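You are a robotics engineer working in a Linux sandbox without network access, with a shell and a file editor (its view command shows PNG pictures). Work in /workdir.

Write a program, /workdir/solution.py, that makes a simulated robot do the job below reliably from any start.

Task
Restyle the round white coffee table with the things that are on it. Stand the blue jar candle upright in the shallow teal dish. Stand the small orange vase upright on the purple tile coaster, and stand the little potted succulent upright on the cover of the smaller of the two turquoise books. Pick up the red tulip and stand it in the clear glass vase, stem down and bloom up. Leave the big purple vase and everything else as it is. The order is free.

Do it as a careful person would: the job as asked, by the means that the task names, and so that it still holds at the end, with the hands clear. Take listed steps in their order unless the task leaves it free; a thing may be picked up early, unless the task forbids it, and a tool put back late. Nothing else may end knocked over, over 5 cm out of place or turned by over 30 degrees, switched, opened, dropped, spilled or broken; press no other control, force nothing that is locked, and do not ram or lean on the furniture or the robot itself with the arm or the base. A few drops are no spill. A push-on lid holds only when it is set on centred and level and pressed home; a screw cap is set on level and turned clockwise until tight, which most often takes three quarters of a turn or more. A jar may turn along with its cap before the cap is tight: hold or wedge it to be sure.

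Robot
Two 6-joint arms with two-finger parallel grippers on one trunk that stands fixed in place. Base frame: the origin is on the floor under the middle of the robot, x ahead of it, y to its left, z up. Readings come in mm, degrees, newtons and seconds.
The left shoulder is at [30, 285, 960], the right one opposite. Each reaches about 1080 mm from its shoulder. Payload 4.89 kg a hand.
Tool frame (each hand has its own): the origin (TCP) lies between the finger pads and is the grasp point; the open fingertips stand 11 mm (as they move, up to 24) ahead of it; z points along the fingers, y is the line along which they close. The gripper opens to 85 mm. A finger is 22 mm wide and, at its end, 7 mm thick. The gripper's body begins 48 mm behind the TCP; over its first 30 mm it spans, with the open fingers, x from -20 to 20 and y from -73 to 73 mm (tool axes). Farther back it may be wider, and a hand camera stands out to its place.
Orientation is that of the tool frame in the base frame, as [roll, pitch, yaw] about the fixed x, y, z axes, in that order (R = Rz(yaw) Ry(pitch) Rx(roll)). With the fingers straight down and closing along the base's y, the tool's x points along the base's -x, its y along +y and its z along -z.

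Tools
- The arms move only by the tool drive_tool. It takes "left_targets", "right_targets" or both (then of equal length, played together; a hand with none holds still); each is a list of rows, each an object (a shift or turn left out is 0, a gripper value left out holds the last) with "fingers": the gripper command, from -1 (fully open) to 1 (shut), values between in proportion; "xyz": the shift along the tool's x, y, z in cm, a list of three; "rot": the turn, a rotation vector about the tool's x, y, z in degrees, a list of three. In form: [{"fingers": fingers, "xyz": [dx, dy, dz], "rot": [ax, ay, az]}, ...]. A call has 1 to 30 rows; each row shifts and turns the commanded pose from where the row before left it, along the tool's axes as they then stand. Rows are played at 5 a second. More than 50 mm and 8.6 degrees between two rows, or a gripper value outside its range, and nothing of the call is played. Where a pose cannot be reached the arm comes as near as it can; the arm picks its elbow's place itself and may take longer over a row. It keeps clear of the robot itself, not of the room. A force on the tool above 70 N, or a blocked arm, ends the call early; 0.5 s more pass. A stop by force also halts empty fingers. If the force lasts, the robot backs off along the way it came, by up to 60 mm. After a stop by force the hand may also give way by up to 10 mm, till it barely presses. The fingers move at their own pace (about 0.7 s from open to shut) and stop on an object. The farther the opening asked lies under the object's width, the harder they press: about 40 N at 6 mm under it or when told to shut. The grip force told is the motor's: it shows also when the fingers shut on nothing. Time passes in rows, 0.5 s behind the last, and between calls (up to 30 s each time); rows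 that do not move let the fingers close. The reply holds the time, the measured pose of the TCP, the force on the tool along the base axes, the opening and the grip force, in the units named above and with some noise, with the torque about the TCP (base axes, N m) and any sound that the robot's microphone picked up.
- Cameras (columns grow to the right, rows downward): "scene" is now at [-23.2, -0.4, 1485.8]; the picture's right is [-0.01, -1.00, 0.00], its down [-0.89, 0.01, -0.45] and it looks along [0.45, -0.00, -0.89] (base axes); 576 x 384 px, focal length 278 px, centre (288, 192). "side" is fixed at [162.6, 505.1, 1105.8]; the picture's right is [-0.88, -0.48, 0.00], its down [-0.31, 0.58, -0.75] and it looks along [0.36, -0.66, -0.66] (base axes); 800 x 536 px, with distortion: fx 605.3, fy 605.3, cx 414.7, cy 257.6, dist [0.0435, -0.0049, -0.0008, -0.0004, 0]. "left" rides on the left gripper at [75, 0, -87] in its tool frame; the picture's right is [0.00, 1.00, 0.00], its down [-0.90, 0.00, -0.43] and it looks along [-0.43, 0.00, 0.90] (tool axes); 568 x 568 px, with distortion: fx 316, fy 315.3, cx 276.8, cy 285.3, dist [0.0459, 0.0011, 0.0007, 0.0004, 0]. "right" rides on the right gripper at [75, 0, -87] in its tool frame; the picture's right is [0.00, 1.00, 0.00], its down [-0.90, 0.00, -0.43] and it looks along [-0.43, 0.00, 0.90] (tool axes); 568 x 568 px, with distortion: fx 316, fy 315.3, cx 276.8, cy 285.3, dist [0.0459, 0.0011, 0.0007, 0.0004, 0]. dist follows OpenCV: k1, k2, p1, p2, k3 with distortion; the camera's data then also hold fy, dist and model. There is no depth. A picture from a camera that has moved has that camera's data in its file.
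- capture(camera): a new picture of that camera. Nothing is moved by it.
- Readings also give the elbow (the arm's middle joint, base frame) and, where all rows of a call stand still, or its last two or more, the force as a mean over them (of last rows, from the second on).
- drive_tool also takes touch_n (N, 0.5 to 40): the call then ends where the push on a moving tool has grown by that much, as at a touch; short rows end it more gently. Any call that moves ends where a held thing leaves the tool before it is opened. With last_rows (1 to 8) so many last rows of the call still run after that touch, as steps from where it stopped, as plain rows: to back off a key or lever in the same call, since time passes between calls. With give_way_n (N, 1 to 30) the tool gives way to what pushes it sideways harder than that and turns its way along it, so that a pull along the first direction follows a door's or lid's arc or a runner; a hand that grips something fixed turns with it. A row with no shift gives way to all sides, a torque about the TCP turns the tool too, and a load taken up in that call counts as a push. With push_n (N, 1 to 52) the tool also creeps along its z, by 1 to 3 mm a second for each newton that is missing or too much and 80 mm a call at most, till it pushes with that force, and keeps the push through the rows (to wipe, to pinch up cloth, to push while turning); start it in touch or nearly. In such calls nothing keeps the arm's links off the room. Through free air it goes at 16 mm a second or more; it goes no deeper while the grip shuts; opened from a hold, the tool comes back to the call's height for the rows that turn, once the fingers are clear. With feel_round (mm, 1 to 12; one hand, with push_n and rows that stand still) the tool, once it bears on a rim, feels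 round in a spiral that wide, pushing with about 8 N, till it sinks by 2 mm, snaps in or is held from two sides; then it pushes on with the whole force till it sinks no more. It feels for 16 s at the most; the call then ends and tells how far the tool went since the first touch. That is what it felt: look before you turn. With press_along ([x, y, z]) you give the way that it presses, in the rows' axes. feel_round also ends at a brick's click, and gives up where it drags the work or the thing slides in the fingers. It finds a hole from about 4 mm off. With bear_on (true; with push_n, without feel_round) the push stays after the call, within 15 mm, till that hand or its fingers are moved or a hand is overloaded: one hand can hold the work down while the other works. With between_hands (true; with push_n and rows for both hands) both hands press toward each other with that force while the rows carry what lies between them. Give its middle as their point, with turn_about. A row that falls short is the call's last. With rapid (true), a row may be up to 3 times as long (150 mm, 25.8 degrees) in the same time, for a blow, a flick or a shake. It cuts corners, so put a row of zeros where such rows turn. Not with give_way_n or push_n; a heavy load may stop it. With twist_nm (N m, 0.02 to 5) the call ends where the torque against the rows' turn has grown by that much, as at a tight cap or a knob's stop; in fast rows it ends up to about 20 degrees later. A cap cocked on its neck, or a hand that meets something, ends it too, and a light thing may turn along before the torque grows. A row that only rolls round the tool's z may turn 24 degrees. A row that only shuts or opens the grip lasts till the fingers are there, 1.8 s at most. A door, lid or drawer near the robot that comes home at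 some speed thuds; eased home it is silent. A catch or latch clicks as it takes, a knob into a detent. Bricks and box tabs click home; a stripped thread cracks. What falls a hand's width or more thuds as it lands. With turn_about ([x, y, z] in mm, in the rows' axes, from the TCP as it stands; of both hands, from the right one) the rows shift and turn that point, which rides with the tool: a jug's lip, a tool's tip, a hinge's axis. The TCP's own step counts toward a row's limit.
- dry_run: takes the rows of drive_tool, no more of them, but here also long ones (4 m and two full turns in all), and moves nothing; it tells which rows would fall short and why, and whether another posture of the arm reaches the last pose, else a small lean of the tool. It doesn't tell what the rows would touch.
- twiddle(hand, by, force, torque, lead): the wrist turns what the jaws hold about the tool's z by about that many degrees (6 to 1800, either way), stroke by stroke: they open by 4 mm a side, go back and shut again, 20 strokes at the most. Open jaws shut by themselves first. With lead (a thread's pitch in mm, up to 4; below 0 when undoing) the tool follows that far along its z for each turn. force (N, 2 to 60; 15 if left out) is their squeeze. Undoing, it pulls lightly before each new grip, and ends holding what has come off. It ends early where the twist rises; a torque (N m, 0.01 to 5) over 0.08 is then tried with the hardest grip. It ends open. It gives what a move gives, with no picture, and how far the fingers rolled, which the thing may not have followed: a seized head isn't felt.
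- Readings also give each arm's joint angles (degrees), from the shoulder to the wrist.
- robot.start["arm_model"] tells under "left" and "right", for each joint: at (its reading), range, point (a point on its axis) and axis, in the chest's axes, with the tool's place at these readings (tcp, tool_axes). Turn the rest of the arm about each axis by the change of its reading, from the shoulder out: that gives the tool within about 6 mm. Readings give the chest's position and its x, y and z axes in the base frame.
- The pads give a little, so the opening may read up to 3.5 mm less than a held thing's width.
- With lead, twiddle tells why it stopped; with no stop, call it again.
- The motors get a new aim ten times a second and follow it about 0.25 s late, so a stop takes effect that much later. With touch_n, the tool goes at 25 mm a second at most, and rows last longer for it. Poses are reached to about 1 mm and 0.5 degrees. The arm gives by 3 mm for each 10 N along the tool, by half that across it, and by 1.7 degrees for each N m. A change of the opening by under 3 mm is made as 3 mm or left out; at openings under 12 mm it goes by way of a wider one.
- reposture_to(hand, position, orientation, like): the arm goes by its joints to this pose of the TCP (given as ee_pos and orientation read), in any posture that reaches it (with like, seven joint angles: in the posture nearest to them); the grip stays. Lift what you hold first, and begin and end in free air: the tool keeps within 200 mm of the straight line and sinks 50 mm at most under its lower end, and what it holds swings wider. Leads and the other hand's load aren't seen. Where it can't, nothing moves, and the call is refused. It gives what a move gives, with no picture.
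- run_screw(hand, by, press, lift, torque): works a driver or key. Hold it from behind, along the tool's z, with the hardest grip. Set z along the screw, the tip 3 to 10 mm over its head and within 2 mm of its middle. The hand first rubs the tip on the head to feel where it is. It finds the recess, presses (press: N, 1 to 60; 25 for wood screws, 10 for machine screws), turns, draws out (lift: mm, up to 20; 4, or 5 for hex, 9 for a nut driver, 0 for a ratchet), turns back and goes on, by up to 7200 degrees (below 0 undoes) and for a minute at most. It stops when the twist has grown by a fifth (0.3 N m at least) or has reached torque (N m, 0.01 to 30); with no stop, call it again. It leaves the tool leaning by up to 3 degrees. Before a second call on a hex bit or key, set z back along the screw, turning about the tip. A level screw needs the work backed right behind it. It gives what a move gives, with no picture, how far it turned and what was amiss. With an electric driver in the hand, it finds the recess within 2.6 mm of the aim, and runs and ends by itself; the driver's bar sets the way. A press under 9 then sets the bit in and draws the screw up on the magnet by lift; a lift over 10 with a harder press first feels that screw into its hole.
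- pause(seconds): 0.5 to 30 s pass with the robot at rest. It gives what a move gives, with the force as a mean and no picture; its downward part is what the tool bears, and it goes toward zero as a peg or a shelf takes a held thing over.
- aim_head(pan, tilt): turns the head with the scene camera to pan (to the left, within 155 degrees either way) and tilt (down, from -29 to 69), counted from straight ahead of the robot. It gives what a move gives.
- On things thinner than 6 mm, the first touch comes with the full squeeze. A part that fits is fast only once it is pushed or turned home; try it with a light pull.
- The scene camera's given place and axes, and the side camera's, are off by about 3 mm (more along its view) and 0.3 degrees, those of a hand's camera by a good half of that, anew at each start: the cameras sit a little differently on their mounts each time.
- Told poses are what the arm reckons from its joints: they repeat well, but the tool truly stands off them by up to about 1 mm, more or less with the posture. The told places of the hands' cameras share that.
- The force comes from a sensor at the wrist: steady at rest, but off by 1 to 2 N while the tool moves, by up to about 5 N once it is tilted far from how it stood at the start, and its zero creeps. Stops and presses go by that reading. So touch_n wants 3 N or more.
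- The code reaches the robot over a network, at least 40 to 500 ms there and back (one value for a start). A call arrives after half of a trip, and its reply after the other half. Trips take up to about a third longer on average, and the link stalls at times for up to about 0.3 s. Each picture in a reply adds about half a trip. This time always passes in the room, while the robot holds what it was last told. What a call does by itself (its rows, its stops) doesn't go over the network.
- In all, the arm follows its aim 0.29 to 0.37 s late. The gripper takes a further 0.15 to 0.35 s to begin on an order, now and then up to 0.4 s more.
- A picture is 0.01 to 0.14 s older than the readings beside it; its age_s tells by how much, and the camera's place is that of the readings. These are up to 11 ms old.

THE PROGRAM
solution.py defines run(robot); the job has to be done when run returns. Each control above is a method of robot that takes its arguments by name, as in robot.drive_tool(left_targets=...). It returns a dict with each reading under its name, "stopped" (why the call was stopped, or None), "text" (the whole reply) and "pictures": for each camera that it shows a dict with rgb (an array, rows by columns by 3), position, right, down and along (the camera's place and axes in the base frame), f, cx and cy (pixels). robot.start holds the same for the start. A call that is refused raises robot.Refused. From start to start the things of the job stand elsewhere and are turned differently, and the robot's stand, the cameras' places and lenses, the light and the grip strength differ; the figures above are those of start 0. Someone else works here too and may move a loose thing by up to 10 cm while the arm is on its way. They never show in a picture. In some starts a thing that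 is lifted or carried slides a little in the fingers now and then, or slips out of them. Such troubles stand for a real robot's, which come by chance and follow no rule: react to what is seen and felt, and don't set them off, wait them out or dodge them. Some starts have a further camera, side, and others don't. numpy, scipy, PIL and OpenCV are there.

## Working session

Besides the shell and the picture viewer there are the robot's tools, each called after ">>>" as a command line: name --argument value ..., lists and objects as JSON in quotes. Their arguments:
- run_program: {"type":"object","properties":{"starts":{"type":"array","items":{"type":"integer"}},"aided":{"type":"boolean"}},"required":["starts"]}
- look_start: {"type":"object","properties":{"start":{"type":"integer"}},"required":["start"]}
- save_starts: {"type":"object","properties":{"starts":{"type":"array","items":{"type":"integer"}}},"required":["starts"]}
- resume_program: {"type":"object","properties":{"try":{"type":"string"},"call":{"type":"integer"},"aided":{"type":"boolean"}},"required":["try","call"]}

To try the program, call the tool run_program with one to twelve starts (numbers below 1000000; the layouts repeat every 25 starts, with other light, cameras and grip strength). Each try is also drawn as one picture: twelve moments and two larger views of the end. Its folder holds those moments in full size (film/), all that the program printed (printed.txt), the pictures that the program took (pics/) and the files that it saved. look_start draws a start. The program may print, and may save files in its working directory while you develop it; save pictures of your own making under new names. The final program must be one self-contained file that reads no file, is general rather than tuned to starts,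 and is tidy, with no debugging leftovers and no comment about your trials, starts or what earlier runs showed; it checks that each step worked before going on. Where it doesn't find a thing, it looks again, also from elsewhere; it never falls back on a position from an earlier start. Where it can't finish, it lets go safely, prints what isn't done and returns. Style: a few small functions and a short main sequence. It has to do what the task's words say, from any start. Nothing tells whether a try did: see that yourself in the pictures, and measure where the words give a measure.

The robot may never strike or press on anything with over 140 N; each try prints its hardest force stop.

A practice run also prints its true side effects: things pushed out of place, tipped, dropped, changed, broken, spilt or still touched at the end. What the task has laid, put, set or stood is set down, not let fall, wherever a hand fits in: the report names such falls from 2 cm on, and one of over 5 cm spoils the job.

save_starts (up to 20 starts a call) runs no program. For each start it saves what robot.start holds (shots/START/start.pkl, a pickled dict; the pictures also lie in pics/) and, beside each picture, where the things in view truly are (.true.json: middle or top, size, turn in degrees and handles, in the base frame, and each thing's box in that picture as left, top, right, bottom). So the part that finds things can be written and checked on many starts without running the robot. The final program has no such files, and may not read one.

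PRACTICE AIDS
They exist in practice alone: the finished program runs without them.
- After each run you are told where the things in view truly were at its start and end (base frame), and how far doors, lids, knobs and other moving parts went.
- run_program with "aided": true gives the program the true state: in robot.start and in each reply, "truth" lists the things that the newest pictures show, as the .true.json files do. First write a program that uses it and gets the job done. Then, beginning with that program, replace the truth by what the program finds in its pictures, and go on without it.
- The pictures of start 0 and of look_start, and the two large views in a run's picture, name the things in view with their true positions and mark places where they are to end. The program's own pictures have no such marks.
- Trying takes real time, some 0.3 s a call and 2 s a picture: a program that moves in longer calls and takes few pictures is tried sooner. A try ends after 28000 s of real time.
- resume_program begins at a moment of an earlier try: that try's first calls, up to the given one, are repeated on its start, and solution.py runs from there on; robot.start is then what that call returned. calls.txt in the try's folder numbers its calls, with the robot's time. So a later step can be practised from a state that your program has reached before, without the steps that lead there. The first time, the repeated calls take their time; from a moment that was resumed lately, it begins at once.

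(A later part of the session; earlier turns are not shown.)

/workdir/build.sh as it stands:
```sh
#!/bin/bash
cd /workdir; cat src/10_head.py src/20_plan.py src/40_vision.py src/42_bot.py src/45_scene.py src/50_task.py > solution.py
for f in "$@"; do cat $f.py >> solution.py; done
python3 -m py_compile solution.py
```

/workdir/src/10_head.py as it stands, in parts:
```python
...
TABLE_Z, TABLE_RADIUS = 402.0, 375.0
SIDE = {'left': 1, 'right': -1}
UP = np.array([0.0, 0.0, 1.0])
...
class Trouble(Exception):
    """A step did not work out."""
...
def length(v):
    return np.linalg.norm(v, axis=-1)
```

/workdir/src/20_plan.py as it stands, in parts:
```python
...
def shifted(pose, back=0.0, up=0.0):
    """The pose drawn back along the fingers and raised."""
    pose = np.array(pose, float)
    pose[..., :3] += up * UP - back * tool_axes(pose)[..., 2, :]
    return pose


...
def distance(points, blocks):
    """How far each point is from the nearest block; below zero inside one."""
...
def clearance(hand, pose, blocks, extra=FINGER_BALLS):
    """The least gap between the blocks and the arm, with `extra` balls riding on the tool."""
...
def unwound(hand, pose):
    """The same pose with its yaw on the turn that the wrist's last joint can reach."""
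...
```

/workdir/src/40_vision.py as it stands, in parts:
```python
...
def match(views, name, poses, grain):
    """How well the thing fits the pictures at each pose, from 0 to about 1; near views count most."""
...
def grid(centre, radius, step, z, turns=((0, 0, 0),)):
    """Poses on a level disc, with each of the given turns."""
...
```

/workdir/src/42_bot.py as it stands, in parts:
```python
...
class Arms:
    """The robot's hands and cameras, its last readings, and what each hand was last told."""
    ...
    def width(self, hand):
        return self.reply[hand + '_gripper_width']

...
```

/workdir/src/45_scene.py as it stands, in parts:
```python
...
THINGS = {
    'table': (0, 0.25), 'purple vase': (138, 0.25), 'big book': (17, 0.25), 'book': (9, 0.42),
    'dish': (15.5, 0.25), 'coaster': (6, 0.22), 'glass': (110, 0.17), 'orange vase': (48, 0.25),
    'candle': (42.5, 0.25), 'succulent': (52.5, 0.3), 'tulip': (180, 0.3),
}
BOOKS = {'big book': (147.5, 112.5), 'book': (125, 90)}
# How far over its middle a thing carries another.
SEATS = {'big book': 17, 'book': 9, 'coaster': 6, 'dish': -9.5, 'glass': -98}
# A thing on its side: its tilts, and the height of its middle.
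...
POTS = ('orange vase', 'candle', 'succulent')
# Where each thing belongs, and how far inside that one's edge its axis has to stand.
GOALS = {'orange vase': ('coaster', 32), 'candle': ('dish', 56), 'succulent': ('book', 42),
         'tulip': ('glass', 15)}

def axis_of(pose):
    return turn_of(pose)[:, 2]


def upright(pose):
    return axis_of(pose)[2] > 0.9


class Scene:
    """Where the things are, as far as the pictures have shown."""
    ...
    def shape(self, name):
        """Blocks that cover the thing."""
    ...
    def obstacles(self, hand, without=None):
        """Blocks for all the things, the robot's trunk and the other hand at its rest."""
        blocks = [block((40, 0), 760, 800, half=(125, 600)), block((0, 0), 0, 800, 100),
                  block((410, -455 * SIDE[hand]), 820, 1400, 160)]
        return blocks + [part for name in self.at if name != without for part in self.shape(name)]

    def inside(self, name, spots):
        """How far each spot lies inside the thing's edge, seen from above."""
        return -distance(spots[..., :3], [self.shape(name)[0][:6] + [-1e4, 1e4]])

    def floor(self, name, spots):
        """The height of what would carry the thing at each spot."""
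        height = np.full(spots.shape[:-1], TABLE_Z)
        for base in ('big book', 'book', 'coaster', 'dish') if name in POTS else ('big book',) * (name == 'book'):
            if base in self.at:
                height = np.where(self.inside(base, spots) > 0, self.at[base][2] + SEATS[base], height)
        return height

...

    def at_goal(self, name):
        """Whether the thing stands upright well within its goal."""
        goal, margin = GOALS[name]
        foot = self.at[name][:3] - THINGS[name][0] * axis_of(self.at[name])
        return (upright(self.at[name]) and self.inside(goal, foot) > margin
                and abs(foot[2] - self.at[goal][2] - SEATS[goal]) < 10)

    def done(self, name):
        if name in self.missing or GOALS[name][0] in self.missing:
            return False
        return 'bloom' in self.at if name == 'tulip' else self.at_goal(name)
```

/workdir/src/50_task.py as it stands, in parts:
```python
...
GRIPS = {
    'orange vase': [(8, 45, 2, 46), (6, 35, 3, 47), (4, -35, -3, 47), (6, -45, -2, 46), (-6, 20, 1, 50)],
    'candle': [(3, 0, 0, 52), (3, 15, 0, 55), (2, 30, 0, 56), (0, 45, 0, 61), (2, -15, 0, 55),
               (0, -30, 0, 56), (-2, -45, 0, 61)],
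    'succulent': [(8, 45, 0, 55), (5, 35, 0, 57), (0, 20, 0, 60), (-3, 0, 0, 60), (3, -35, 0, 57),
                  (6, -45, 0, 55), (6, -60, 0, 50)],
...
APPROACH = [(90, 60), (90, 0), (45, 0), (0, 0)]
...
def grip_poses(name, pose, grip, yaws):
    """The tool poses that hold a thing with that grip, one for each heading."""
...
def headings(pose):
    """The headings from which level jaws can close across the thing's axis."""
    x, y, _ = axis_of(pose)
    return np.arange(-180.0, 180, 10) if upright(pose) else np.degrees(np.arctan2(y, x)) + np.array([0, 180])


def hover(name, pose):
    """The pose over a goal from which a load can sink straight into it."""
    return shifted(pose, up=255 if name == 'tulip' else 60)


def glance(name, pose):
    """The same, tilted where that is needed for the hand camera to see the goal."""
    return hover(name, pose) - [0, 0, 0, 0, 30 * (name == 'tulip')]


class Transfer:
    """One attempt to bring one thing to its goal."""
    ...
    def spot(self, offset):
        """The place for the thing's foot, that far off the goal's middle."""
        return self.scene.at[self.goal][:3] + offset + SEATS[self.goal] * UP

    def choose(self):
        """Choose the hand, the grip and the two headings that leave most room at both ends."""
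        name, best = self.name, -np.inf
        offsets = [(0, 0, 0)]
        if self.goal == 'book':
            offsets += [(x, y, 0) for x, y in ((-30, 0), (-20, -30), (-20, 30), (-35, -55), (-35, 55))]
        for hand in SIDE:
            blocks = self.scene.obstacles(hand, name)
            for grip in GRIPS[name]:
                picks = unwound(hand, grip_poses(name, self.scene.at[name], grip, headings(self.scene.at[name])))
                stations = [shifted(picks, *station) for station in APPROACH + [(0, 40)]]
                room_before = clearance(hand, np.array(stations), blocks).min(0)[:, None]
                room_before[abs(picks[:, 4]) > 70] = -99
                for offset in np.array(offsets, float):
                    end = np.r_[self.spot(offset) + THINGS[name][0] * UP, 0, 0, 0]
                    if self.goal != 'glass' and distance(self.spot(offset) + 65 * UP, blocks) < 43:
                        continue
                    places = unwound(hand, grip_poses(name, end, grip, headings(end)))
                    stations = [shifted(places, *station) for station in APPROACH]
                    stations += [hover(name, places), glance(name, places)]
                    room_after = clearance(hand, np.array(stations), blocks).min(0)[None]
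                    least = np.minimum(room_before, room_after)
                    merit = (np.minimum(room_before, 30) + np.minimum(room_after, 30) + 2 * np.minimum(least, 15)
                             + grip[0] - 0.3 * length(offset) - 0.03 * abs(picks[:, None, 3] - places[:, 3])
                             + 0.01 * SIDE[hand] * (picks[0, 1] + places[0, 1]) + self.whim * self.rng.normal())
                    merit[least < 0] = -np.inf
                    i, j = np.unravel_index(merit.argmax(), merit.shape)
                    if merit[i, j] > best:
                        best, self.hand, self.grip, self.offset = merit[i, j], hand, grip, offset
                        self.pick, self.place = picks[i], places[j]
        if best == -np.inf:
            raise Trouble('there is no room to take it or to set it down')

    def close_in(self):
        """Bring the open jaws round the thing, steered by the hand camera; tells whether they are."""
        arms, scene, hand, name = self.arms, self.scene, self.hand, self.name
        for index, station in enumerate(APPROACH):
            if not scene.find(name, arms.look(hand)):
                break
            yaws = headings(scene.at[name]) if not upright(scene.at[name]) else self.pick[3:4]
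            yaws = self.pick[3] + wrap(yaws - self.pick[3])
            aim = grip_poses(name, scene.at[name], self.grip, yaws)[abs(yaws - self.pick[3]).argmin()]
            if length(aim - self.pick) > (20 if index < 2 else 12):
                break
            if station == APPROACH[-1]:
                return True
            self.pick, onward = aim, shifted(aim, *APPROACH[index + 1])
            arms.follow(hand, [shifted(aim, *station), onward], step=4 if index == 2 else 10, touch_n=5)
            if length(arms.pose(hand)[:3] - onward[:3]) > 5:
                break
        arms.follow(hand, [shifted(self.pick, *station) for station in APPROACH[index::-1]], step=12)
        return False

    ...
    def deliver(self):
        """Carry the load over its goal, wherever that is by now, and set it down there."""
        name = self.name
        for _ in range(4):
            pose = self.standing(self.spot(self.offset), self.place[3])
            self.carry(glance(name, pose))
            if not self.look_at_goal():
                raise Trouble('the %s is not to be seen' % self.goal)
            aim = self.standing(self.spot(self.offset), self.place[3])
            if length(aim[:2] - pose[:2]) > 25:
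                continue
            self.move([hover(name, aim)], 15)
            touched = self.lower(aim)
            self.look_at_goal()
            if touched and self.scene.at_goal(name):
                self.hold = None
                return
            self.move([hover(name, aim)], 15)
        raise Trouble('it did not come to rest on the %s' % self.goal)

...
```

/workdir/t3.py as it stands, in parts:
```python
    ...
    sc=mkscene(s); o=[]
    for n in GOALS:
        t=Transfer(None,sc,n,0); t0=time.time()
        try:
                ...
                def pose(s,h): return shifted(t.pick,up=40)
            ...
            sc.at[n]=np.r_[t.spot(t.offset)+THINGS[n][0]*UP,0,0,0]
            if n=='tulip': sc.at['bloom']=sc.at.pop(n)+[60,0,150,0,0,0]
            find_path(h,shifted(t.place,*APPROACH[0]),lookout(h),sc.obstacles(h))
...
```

```bash
cd /workdir && python3 - <<'E'
s=open('src/50_task.py').read()
a=s.index("    def choose(self):"); b=s.index("    def close_in(self):")
s=s[:a]+'''    def choose(self):
        """Choose a way to the goal or, if no hand has one, to a free place on the table near it."""
        self.goal, offsets = GOALS[self.name][0], [(0, 0, 0)]
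        if self.goal == 'book':
            offsets += [(x, y, 0) for x, y in ((-30, 0), (-20, -30), (-20, 30), (-35, -55), (-35, 55))]
        best = max(self.ways(np.array(offsets, float), np.zeros(3)), key=lambda way: way[0], default=None)
        if best is None and self.name in POTS:
            wish, self.goal = self.spot(0) - self.scene.at['table'][:3], 'table'
            offsets = grid((0, 0), TABLE_RADIUS - 110, 50, 0)[:, :3]
            best = max(self.ways(offsets, wish), key=lambda way: way[0], default=None)
        if best is None:
            raise Trouble('there is no room to take it or to set it down')
        self.hand, self.grip, self.offset, self.pick, self.place = best[1:]

    def ways(self, offsets, wish):
        """For each hand, grip and free spot, the two headings that leave most room at both ends."""
        name, start = self.name, self.scene.at[self.name]
        others = [part for other in self.scene.at if other not in (name, self.goal, 'table', 'big book')
                  for part in self.scene.shape(other)]
        free = offsets[distance(self.spot(offsets) + 10 * UP, others) > 50] if self.goal == 'table' else offsets
        for hand, grip in [(hand, grip) for hand in SIDE for grip in GRIPS[name]]:
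            blocks = self.scene.obstacles(hand, name)
            picks = unwound(hand, grip_poses(name, start, grip, headings(start)))
            stations = [shifted(picks, *station) for station in APPROACH + [(0, 40)]]
            before = np.minimum(clearance(hand, np.array(stations), blocks).min(0), 30)[:, None]
            for offset in free:
                end = np.r_[self.spot(offset) + THINGS[name][0] * UP, 0, 0, 0]
                places = unwound(hand, grip_poses(name, end, grip, headings(end)))
                stations = [shifted(places, *station) for station in APPROACH]
                stations += [hover(name, places), glance(name, places)]
                after = np.minimum(clearance(hand, np.array(stations), blocks).min(0), 30)
                least = np.minimum(before, after)
                merit = before + after + 2 * np.minimum(least, 15) - 0.03 * abs(picks[:, None, 3] - places[:, 3])
                i, j = np.unravel_index(np.where(least > 0, merit, -1e3).argmax(), merit.shape)
                if least[i, j] > 0 and (name == 'tulip' or distance(end[:3], others) > 43):
                    liking = (grip[0] - 0.3 * length(offset - wish) + 0.01 * SIDE[hand] * (start[1] + end[1])
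                              + self.whim * self.rng.normal())
                    yield merit[i, j] + liking, hand, grip, offset, picks[i], places[j]

'''+s[b:]
s=s.replace("""        others = [part for other in self.scene.at if other not in (name, self.goal, 'table', 'big book')
                  for part in self.scene.shape(other)]
        free = offsets[distance(self.spot(offsets) + 10 * UP, others) > 50] if self.goal == 'table' else offsets
""","""        others = [part for other in self.scene.at if other not in (name, self.goal)
                  for part in self.scene.shape(other)]
        level = self.spot(0)[2] + 5
        others = [part[:6] + [0, 1e4] for part in others if part[6] < level + 100 and part[7] > level]
        free = offsets[distance(self.spot(offsets), others) > (50 if self.goal == 'table' else 40)]
""").replace(" and (name == 'tulip' or distance(end[:3], others) > 43)","")
s=s.replace("(8, 45, 0, 55), (5, 35","(8, 45, 0, 55), (5, 53, 0, 53), (5, 35")
s=s.replace("self.scene.at_goal(name):","self.scene.stands_on(name, self.goal):")
open('src/50_task.py','w').write(s)
s=open('src/45_scene.py').read()
s=s.replace("""# How far over its middle a thing carries another.
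SEATS = {'big book': 17, 'book': 9, 'coaster': 6, 'dish': -9.5, 'glass': -98}""","""# How far over its middle a thing carries another, and how far inside its edge that one has to stand.
SEATS = {'table': (0, 80), 'big book': (17, 42), 'book': (9, 42), 'coaster': (6, 32), 'dish': (-9.5, 56),
         'glass': (-98, 10)}""")
s=s.replace("""# Where each thing belongs, and how far inside that one's edge its axis has to stand.
GOALS = {'orange vase': ('coaster', 32), 'candle': ('dish', 56), 'succulent': ('book', 42),
         'tulip': ('glass', 15)}""","""GOALS = {'orange vase': 'coaster', 'candle': 'dish', 'succulent': 'book', 'tulip': 'glass'}""")
a=s.index("    def at_goal(")
s=s[:a]+'''    def seat(self, name):
        """The middle of the face on which the thing carries another."""
        return self.at[name][:3] + SEATS[name][0] * UP

    def stands_on(self, name, base):
        """Whether the thing stands upright on that base, well inside its edge."""
        foot = self.at[name][:3] - THINGS[name][0] * axis_of(self.at[name])
        return (upright(self.at[name]) and self.inside(base, foot) > SEATS[base][1]
                and abs(foot[2] - self.seat(base)[2]) < 10)

    def done(self, name):
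        if name in self.missing or GOALS[name] in self.missing:
            return False
        return 'bloom' in self.at if name == 'tulip' else self.stands_on(name, GOALS[name])


'''
s=s.replace("self.at[base][2] + SEATS[base], height","self.seat(base)[2], height")
open('src/45_scene.py','w').write(s)
s=open('src/50_task.py').read()
s=s.replace("GOALS[name][0]","GOALS[name]").replace("GOALS[self.name][0]","GOALS[self.name]").replace("self.scene.at[self.goal][:3] + offset + SEATS[self.goal] * UP","self.scene.seat(self.goal) + offset")
open('src/50_task.py','w').write(s)
s=open('t3.py').read()
s=s.replace("for n in GOALS:\n","todo=list(GOALS)\n    while todo:\n        n=todo.pop(0)\n").replace("            if n=='tulip': sc.at['bloom']","            if t.goal=='table' and len(o)<6: todo.insert(0,n); o.append('RELAY')\n            if n=='tulip': sc.at['bloom']")
open('t3.py','w').write(s)
E
./build.sh; python3 t3.py 0 > v/o.txt & python3 t3.py 1; wait; cat v/o.txt
```

```text
1 l p45 y-30>-30 c31/30 z551 1s | r p-45 y140>140 c47/23 z548 1s | r p45 y90>20 c32/14 z721 o30 2s | r p55 y-90>-90 c16/57 z947 2s
3 l p45 y-10>-10 c30/33 z551 2s | l p-45 y50>50 c38/23 z550 1s | r p45 y80>0 c39/28 z715 o30 1s | r p65 y-90>-90 c16/48 z947 2s
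5 l p45 y-30>-30 c31/33 z551 1s | l p45 y-110>-130 c30/23 z549 1s | r p45 y90>10 c32/22 z714 o30 2s | r p55 y-90>-90 c16/57 z947 2s
7 l p45 y-30>-30 c31/33 z553 1s | l p-45 y-180>-180 c33/23 z548 1s | r p45 y60>-20 c36/21 z729 o65 1s | r p55 y-90>-90 c16/57 z947 2s
9 l p45 y-30>-30 c31/33 z552 1s | l p45 y-50>-50 c41/23 z545 1s | r p45 y120>10 c21/14 z726 o65 1s | r p55 y-90>-90 c16/57 z947 1s
11 l p45 y-20>-20 c33/33 z551 1s | l p45 y-80>-60 c29/23 z547 1s | r p45 y90>0 c32/12 z720 o65 1s | r p55 y-90>-90 c16/57 z947 2s
13 l p45 y-10>-0 c30/32 z551 2s | l p-45 y60>60 c47/23 z550 1s | r p45 y80>-0 c40/30 z710 o30 1s | r p55 y-89>-90 c16/57 z947 2s
15 l p45 y-10>-10 c30/33 z551 2s | l p-45 y-180>-180 c42/23 z548 2s | r p45 y110>0 c35/36 z719 o30 1s | r p55 y-90>-90 c16/57 z947 2s
17 l p45 y-30>-30 c31/33 z552 1s | r p-45 y90>90 c46/23 z548 1s | r p45 y90>-10 c32/26 z714 2s | r p55 y-90>-90 c16/57 z947 2s
19 l p45 y-20>-20 c33/33 z551 1s | l p45 y-40>-60 c35/22 z548 1s | r p45 y90>-0 c32/36 z716 o30 1s | r p55 y-90>-90 c16/57 z947 2s
21 l p45 y-30>-30 c31/33 z550 1s | l p-45 y-180>-180 c36/23 z549 1s | r p45 y90>10 c32/25 z719 o30 2s | r p55 y-90>-90 c16/57 z947 2s
23 l p45 y-30>-30 c31/33 z551 1s | r p-45 y160>160 c31/23 z545 1s | r p45 y90>0 c32/36 z714 o30 1s | r p55 y-90>-90 c16/57 z947 2s
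0 l p45 y-30>-30 c31/30 z552 2s | r p-45 y100>130 c35/22 z547 1s | r p45 y90>-10 c32/26 z718 2s | r p65 y-90>-90 c16/48 z947 2s
2 l p45 y-30>-30 c31/33 z553 1s | l p-45 y-130>-130 c35/23 z549 1s | r p45 y120>20 c34/15 z721 o30 2s | r p55 y-90>-90 c16/57 z947 2s
4 l p45 y-30>-30 c31/33 z551 1s | l p45 y-60>-40 c32/23 z548 1s | r p45 y90>-10 c32/17 z718 o65 1s | r p55 y-90>-90 c16/57 z947 2s
6 l p45 y-10>-10 c30/33 z553 2s | l p15 y-20>-20 c34/16 z543 1s | r p45 y90>-0 c32/36 z719 o30 1s | r p55 y-90>-90 c15/57 z947 2s
8 l p45 y-30>-30 c31/33 z552 1s | r p-45 y100>100 c41/23 z549 1s | r p45 y90>0 c32/36 z716 o30 1s | r p65 y90>90 c16/48 z947 1s
10 l p45 y-20>-20 c33/33 z552 1s | l p45 y-40>-60 c41/23 z547 1s | r p45 y120>-10 c33/22 z717 2s | r p55 y-90>-90 c16/57 z947 2s
12 l p45 y-30>-30 c31/30 z551 2s | l p-45 y-180>-180 c33/23 z548 2s | r p45 y70>0 c36/36 z713 o30 1s | r p65 y-90>-90 c16/48 z947 3s
14 l p45 y-30>-30 c31/30 z551 1s | l p-45 y130>130 c39/22 z549 1s | r p45 y60>-20 c36/17 z724 o65 1s | r p55 y-90>-90 c16/57 z947 2s
16 l p45 y-30>-30 c31/30 z551 1s | l p45 y-40>-50 c35/20 z547 1s | RELAY | r p-45 y-70>110 c41/29 z576 o112 1s | l p35 y-40>-40 c31/43 z571 1s | r p55 y-90>-90 c16/57 z947 2s
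18 l p45 y-30>-30 c31/33 z551 1s | l p-45 y130>140 c35/23 z549 1s | r p45 y80>10 c35/25 z717 o30 2s | r p65 y-90>-90 c16/48 z947 2s
20 l p45 y-30>-30 c31/33 z551 1s | r p-45 y80>80 c47/23 z549 1s | r p45 y70>-20 c39/39 z709 2s | r p65 y-90>-90 c15/42 z947 2s
22 l p45 y-30>-30 c31/33 z553 1s | r p-45 y140>140 c31/23 z548 1s | l p35 y-50>-50 c31/43 z571 1s | r p55 y-90>-90 c16/57 z947 2s
24 l p45 y-30>-30 c31/33 z551 1s | l p-45 y-150>-150 c29/23 z547 1s | r p45 y60>-20 c37/9 z718 o65 1s | r p55 y-90>-90 c16/57 z947 2s
```

```bash
cd /workdir && df -h /workdir | tail -1; python3 - <<'E'
s=open('src/50_task.py').read()
s=s.replace("""    'candle': [(3, 0, 0, 52), (3, 15, 0, 55), (2, 30, 0, 56), (0, 45, 0, 61), (2, -15, 0, 55),
               (0, -30, 0, 56), (-2, -45, 0, 61)],""","""    'candle': [(3, 0, 0, 55), (4, 15, 0, 55), (4, 30, 0, 56), (-15, 45, 0, 61), (0, -15, 0, 55),
               (0, -30, 0, 56), (-18, -45, 0, 61)],""")
open('src/50_task.py','w').write(s)
E
cat > dev.py <<'E'

import pickle as _pk, time as _tm, traceback as _tb
np.set_printoptions(suppress=True,precision=1,linewidth=220)
_print=print
def log(*a):
    with open('log.txt','a') as f: f.write(' '.join(('%.2f'%x if isinstance(x,(float,np.floating)) else str(x)) for x in a)+'\n')
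def print(*a): log('PRINT',*a)
_N={'orange vase':'small orange vase','candle':'jar candle','succulent':'succulent','dish':'teal dish','coaster':'tile coaster','glass':'glass vase','purple vase':'purple vase','book':'Sea Glass book','big book':'Coastal Houses book','tulip':'red tulip','bloom':'red tulip'}
_S={'k':0,'truth':{},'calls':0}
class _R:
    def __init__(s,r): s.r=r; s.start=r.start; s.Refused=r.Refused
    def __getattr__(s,n):
        def f(**k):
            o=getattr(s.r,n)(**k); _S['calls']+=1; _S['last']=o
            for t in o.get('truth',[]):
                if 'centre' in t: _S['truth'][t['name']]=t
            h=[l for l in o['text'].split('\n') if 'heard' in l]
            if h: log('      SOUND',h)
            return o
        return f
def _err(name,pose):
    t=_S['truth'].get(_N.get(name))
    if not t: return ''
    e=pose[:3]-t['centre']; return 'err %s tilt %s%s'%(e,t['tilt'],' BIG' if length(e)>9 and name!='bloom' else '')
_look=Arms.look
def _l(self,*cams):
    out=[]
    for c in cams:
        v=_look(self,c)[0]; _S['k']+=1; v.k=_S['k']; out.append(v)
        _pk.dump(dict(pic=_S['last']['pictures'][c],eye=v.eye,axes=v.axes,open=(v.open*255).astype(np.uint8),truth=dict(_S['truth']),reply={k:x for k,x in self.reply.items() if k not in('pictures','truth')}),open('%03d_%s.pkl'%(v.k,c),'wb'))
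    return out
Arms.look=_l
_fit=Scene.fit
def _f(self,name,views,centre,radius):
    t0=_tm.process_time(); p,s=_fit(self,name,views,centre,radius); e=_err(name,p)
    if len(views)==1 or not _S.get('survey') or 'BIG' in e or s<THINGS[name][1]+.06 or (name in POTS and not upright(p)): log('    fit',name,[v.k for v in views],p,s,e,'r%d'%radius)
    return p,s
Scene.fit=_f
_sv=survey
def survey(arms,scene):
    _S['survey']=1; t0=_tm.process_time(); _sv(arms,scene); _S['survey']=0
    log('SURVEY t',arms.reply['time'],'pic',_S['k'],'cpu %.0f'%(_tm.process_time()-t0),'missing',scene.missing,'done',[n for n in GOALS if scene.done(n)],scene.at.get('bloom',''))
    _pk.dump(dict(scene.at),open('%03d_scene_at.pk'%_S['k'],'wb'))
_fo=Arms.follow
def _g(self,hand,path,step=40.0,**o):
    s=_fo(self,hand,path,step,**o); r=self.reply
    log('  #%d'%_S['calls'],r['time'],hand[0],self.pose(hand),'F',r[hand+'_wrist_force'],'w',r[hand+'_gripper_width'],('STOP '+s[:75]) if s else ''); return s
Arms.follow=_g
_sj=Arms.set_jaws
def _j(self,hand,o): _sj(self,hand,o); log('  #%d'%_S['calls'],'jaws',o,'->',self.width(hand),self.reply[hand+'_grasp_force'],self.reply[hand+'_wrist_force'])
Arms.set_jaws=_j
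_ch=Transfer.choose
def _c(self): _ch(self); log('CHOOSE',self.name,self.goal,self.hand,self.grip,self.offset,self.pick,self.place)
Transfer.choose=_c
_hold=Transfer.check_hold
def _h(self,views):
    d=_hold(self,views); p=self.scene.at[self.name]
    log('    hold',self.name,[v.k for v in views],'slid',d,p,match(views,self.name,p[None],.7)[0],_err(self.name,p)); return d
Transfer.check_hold=_h
_run=run
def run(robot):
    t0=_tm.time()
    try: _run(_R(robot))
    except Exception: log(_tb.format_exc()); raise
    finally: log('END real %.0f cpu %.0f'%(_tm.time()-t0,_tm.process_time()))
E
./build.sh dev
```

```text
/dev/vda        252G  2.6G   79G   4% /
```

>>> run_program --starts '[2,3]' --aided true

```text
start 2: the program ran to its end; ended at 555 s after 270 calls; force stops 0; side effects: none; picture: runs/009_start2/film.png
truly, at the start (base frame, mm): jar candle middle [571.0, 4.0, 444.0], turned 56.0 degrees; teal dish middle [565.0, 141.0, 418.0], turned -90.0 degrees; small orange vase middle [850.0, 131.0, 502.0], turned -90.0 degrees; tile coaster middle [616.0, 315.0, 408.0], turned -106.0 degrees; succulent middle [730.0, -234.0, 454.0], turned -90.0 degrees; Sea Glass book middle [855.0, 151.0, 445.0], turned -94.0 degrees; red tulip middle [456.0, 26.0, 421.0], turned -90.0 degrees; glass vase middle [612.0, -204.0, 512.0], turned -2.0 degrees; purple vase middle [850.0, -90.0, 540.0], turned -90.0 degrees; flowering branch middle [853.0, -68.0, 676.0], turned -90.0 degrees; Coastal Houses book middle [820.0, 171.0, 419.0], turned -88.0 degrees
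truly, at the end (base frame, mm): jar candle middle [567.0, 142.0, 450.0], turned 56.0 degrees; teal dish middle [565.0, 141.0, 418.0], turned -90.0 degrees; small orange vase middle [616.0, 320.0, 462.0], turned -87.0 degrees; tile coaster middle [616.0, 315.0, 408.0], turned -106.0 degrees; succulent middle [822.0, 97.0, 506.0], turned 140.0 degrees; Sea Glass book middle [855.0, 151.0, 445.0], turned -94.0 degrees; red tulip middle [456.0, 26.0, 421.0], turned -90.0 degrees

start 3: the program ran to its end; ended at 425 s after 215 calls; force stops 0; side effects: none; picture: runs/009_start3/film.png
truly, at the start (base frame, mm): jar candle middle [522.0, 1.0, 444.0], turned -114.0 degrees; teal dish middle [515.0, 146.0, 418.0], turned -90.0 degrees; small orange vase middle [800.0, 136.0, 502.0], turned -90.0 degrees; tile coaster middle [556.0, 309.0, 408.0], turned -15.0 degrees; succulent middle [680.0, -229.0, 454.0], turned -90.0 degrees; Sea Glass book middle [805.0, 156.0, 445.0], turned -94.0 degrees; red tulip middle [406.0, 31.0, 421.0], turned -90.0 degrees; flowering branch middle [803.0, -63.0, 676.0], turned -90.0 degrees; glass vase middle [549.0, -168.0, 512.0], turned 89.0 degrees; Coastal Houses book middle [770.0, 176.0, 419.0], turned -88.0 degrees; purple vase middle [800.0, -85.0, 540.0], turned -90.0 degrees
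truly, at the end (base frame, mm): jar candle middle [514.0, 148.0, 450.0], turned -113.0 degrees; teal dish middle [515.0, 146.0, 418.0], turned -90.0 degrees; small orange vase middle [554.0, 307.0, 462.0], turned -85.0 degrees; tile coaster middle [556.0, 309.0, 408.0], turned -15.0 degrees; succulent middle [775.0, 159.0, 506.0], turned 162.0 degrees; Sea Glass book middle [805.0, 156.0, 445.0], turned -94.0 degrees; red tulip middle [406.0, 31.0, 421.0], turned -90.0 degrees
```

```bash
cd /workdir && wc -l src/*.py dev.py && ls runs | tail -5
```

```text
   36 src/10_head.py
  128 src/20_plan.py
  247 src/40_vision.py
   87 src/42_bot.py
  139 src/45_scene.py
  304 src/50_task.py
   65 dev.py
 1006 total
008_start34
008_start35
008_start36
009_start2
009_start3
```

```bash
cd /workdir && cat src/10_head.py src/20_plan.py
```

```text
"""Restyle the coffee table: vase on coaster, candle in dish, succulent on book, tulip in glass.

Lengths are in mm and angles in degrees. A tool pose is [x, y, z, yaw, pitch]: the jaws always
close level, yaw is the heading (the hand camera trails behind it) and pitch swings the fingers
from straight down toward that heading.
"""
import copy

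import cv2
import numpy as np
from scipy.spatial.transform import Rotation

TABLE_Z, TABLE_RADIUS = 402.0, 375.0
SIDE = {'left': 1, 'right': -1}
UP = np.array([0.0, 0.0, 1.0])
# A hand camera in its tool's frame: its place, and the picture's right, down and view direction.
CAMERA_PLACE = np.array([75.0, 0.0, -87.0])
CAMERA_AXES = np.array([[0.0, 1.0, 0.0], [-0.9028, 0.0, -0.43], [-0.43, 0.0, 0.9028]])


class Trouble(Exception):
    """A step did not work out."""


def wrap(angle):
    return (angle + 180) % 360 - 180


def heading(yaw):
    return np.stack([np.cos(np.radians(yaw)), np.sin(np.radians(yaw)), np.zeros_like(yaw)], -1)


def length(v):
    return np.linalg.norm(v, axis=-1)


# ---------------------------------------------------------------- keeping clear of things

# Upright things as stacks of discs: (from height, to height, radius).
STACKS = {
    'orange vase': [(0, 66, 43), (66, 96, 32)],
    'candle': [(0, 85, 38)],
    'succulent': [(0, 80, 43), (80, 105, 28)],
    'dish': [(0, 31, 72)],
    'coaster': [(0, 12, 54)],
    'glass': [(0, 150, 47), (150, 220, 55)],
    'purple vase': [(0, 100, 62), (100, 232, 85), (232, 300, 30)],
}
# Balls that cover the gripper and its camera, in the tool frame: (x, y, z, radius).
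FINGER_BALLS = [(0, s * y, z, r) for s in (-1, 1) for y, z, r in ((46, 2, 12), (53, -20, 15))]
HAND_BALLS = [(0, -54, -52, 24), (0, 54, -52, 24), (0, -35, -82, 30), (0, 35, -82, 30),
              (0, 0, -115, 46), (0, 0, -160, 46), (0, 0, -205, 46), (0, 0, -262, 52),
              (78, 0, -95, 32), (50, 0, -120, 28)]


def tool_axes(pose):
    """The tool's x, y and z axes as the rows of a matrix."""
    ahead, pitch = heading(pose[..., 3]), np.radians(pose[..., 4:5])
    x = -np.cos(pitch) * ahead - np.sin(pitch) * UP
    z = np.sin(pitch) * ahead - np.cos(pitch) * UP
    return np.stack([x, np.cross(z, x), z], -2)


def shifted(pose, back=0.0, up=0.0):
    """The pose drawn back along the fingers and raised."""
    pose = np.array(pose, float)
    pose[..., :3] += up * UP - back * tool_axes(pose)[..., 2, :]
    return pose


def arm_balls(hand, pose):
    """Centres of balls along wrist and forearm, and the margin to the joints' limits."""
    x, y, z = np.moveaxis(tool_axes(pose), -2, 0)
    base, offset = np.array([60.0, 420.0 * SIDE[hand], 960.0]), -134.0 * SIDE[hand]
    wrist = pose[..., :3] - 242 * z - base
    radius = np.maximum(length(wrist[..., :2]), 140)
    pan = np.degrees(np.arctan2(wrist[..., 1], wrist[..., 0]) - np.arcsin(offset / radius))
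    out, across = heading(pan), heading(pan + 90)
    link = np.cross(z, across)
    bend = length(link)
    link /= bend[..., None] + 1e-9
    knuckle = wrist - 100 * link
    cuff = knuckle - offset * across
    span = length(cuff)
    rise = (np.arctan2(cuff[..., 2], (cuff * out).sum(-1))
            + np.arccos(np.clip((425 ** 2 + span ** 2 - 392 ** 2) / (850 * span), -1, 1)))
    elbow = 425 * (np.cos(rise)[..., None] * out + np.sin(rise)[..., None] * UP)
    roll = np.degrees(np.arctan2((y * link).sum(-1), -(x * link).sum(-1)))
    margin = np.min([810 - span, radius - 190, 3 * (172 - abs(roll)), 200 * (bend - 0.3)], 0)
    points = [wrist, knuckle, knuckle - 20 * link, (knuckle + cuff) / 2]
    points += [cuff + t * (elbow - cuff) for t in (0, 0.2, 0.4, 0.6)]
    return np.stack(points, -2) + base, margin


def block(centre, z0, z1, radius=0.0, half=(0.0, 0.0), yaw=0.0):
    """An upright box with rounded corners; a disc when it has only a radius."""
    return [centre[0], centre[1], yaw, half[0], half[1], radius, z0, z1]


def distance(points, blocks):
    """How far each point is from the nearest block; below zero inside one."""
    px, py, pz = np.moveaxis(points.astype(np.float32), -1, 0)
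    nearest = np.full(px.shape, 1e4, np.float32)
    for cx, cy, yaw, hx, hy, radius, z0, z1 in np.array(blocks, np.float32):
        c, s, dx, dy = np.cos(np.radians(yaw)), np.sin(np.radians(yaw)), px - cx, py - cy
        u, v = abs(c * dx + s * dy) - hx, abs(c * dy - s * dx) - hy
        flat = np.sqrt(np.maximum(u, 0) ** 2 + np.maximum(v, 0) ** 2) - radius
        flat += np.minimum(np.maximum(u, v), 0)
        tall = np.maximum(z0 - pz, pz - z1)
        outside = np.sqrt(np.maximum(flat, 0) ** 2 + np.maximum(tall, 0) ** 2)
        nearest = np.minimum(nearest, outside + np.minimum(np.maximum(flat, tall), 0))
    return nearest


def clearance(hand, pose, blocks, extra=FINGER_BALLS):
    """The least gap between the blocks and the arm, with `extra` balls riding on the tool."""
    balls = np.array(HAND_BALLS + list(extra), float)
    arm, margin = arm_balls(hand, pose)
    points = np.concatenate([pose[..., None, :3] + balls[:, :3] @ tool_axes(pose), arm], -2)
    radii = np.concatenate([balls[:, 3], np.full(arm.shape[-2], 56)])
    return np.minimum((distance(points, blocks) - radii).min(-1), margin)


def unwound(hand, pose):
    """The same pose with its yaw on the turn that the wrist's last joint can reach."""
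    pose = np.array(pose, float)
    facing = np.degrees(np.arctan2(pose[..., 1] - 420 * SIDE[hand], pose[..., 0] - 60))
    facing = facing + 12 * SIDE[hand]
    pose[..., 3] = facing + wrap(pose[..., 3] - facing)
    return pose


def find_path(hand, start, end, blocks, extra=FINGER_BALLS, keep_level=False):
    """A short smooth path with room to spare, by the cross-entropy method.

    With keep_level the pitch goes straight from start to end and the path stays low.
    """
    t = np.linspace(0, 1, 41)[:, None]
    line, waves = start + (end - start) * t, np.sin(np.pi * t * np.arange(1, 6))
    at_ends = clearance(hand, line[[0, -1]], blocks, extra)
    wanted = np.minimum(35, np.minimum(at_ends[0] + 250 * t, at_ends[1] + 250 * (1 - t)))[:, 0]
    if (clearance(hand, line, blocks, extra) >= wanted - 2).all():
        return line
    rng = np.random.default_rng(0)
    for width in (1.0, 1.6, 0.5, 2.2):
        spread = width * np.array([90, 90, 90, 35, 0 if keep_level else 15]) / np.arange(1, 6)[:, None]
        elite = np.zeros((2, 5, 5))
        elite[1, 0, 2] = 200
        for _ in range(30):
            fresh = elite.mean(0) + spread * rng.normal(size=(110, 5, 5))
            weights = np.concatenate([elite, fresh])
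            paths = line + waves @ weights
            gaps = clearance(hand, paths, blocks, extra)
            cost = (length(np.diff(paths, axis=1) * [1, 1, 1, 1.5, 2]).sum(1)
                    + 0.3 * (np.maximum(wanted - gaps, 0) ** 2).sum(1)
                    + 1.5 * keep_level * paths[..., 2].mean(1))
            order = np.argsort(cost)[:14]
            elite = weights[order]
            spread = 0.6 * spread + 0.4 * elite.std(0)
        if (gaps[order[0]] >= np.minimum(wanted - 4, 10)).all():
            return paths[order[0]]
    raise Trouble('no free way for the %s hand' % hand)
```

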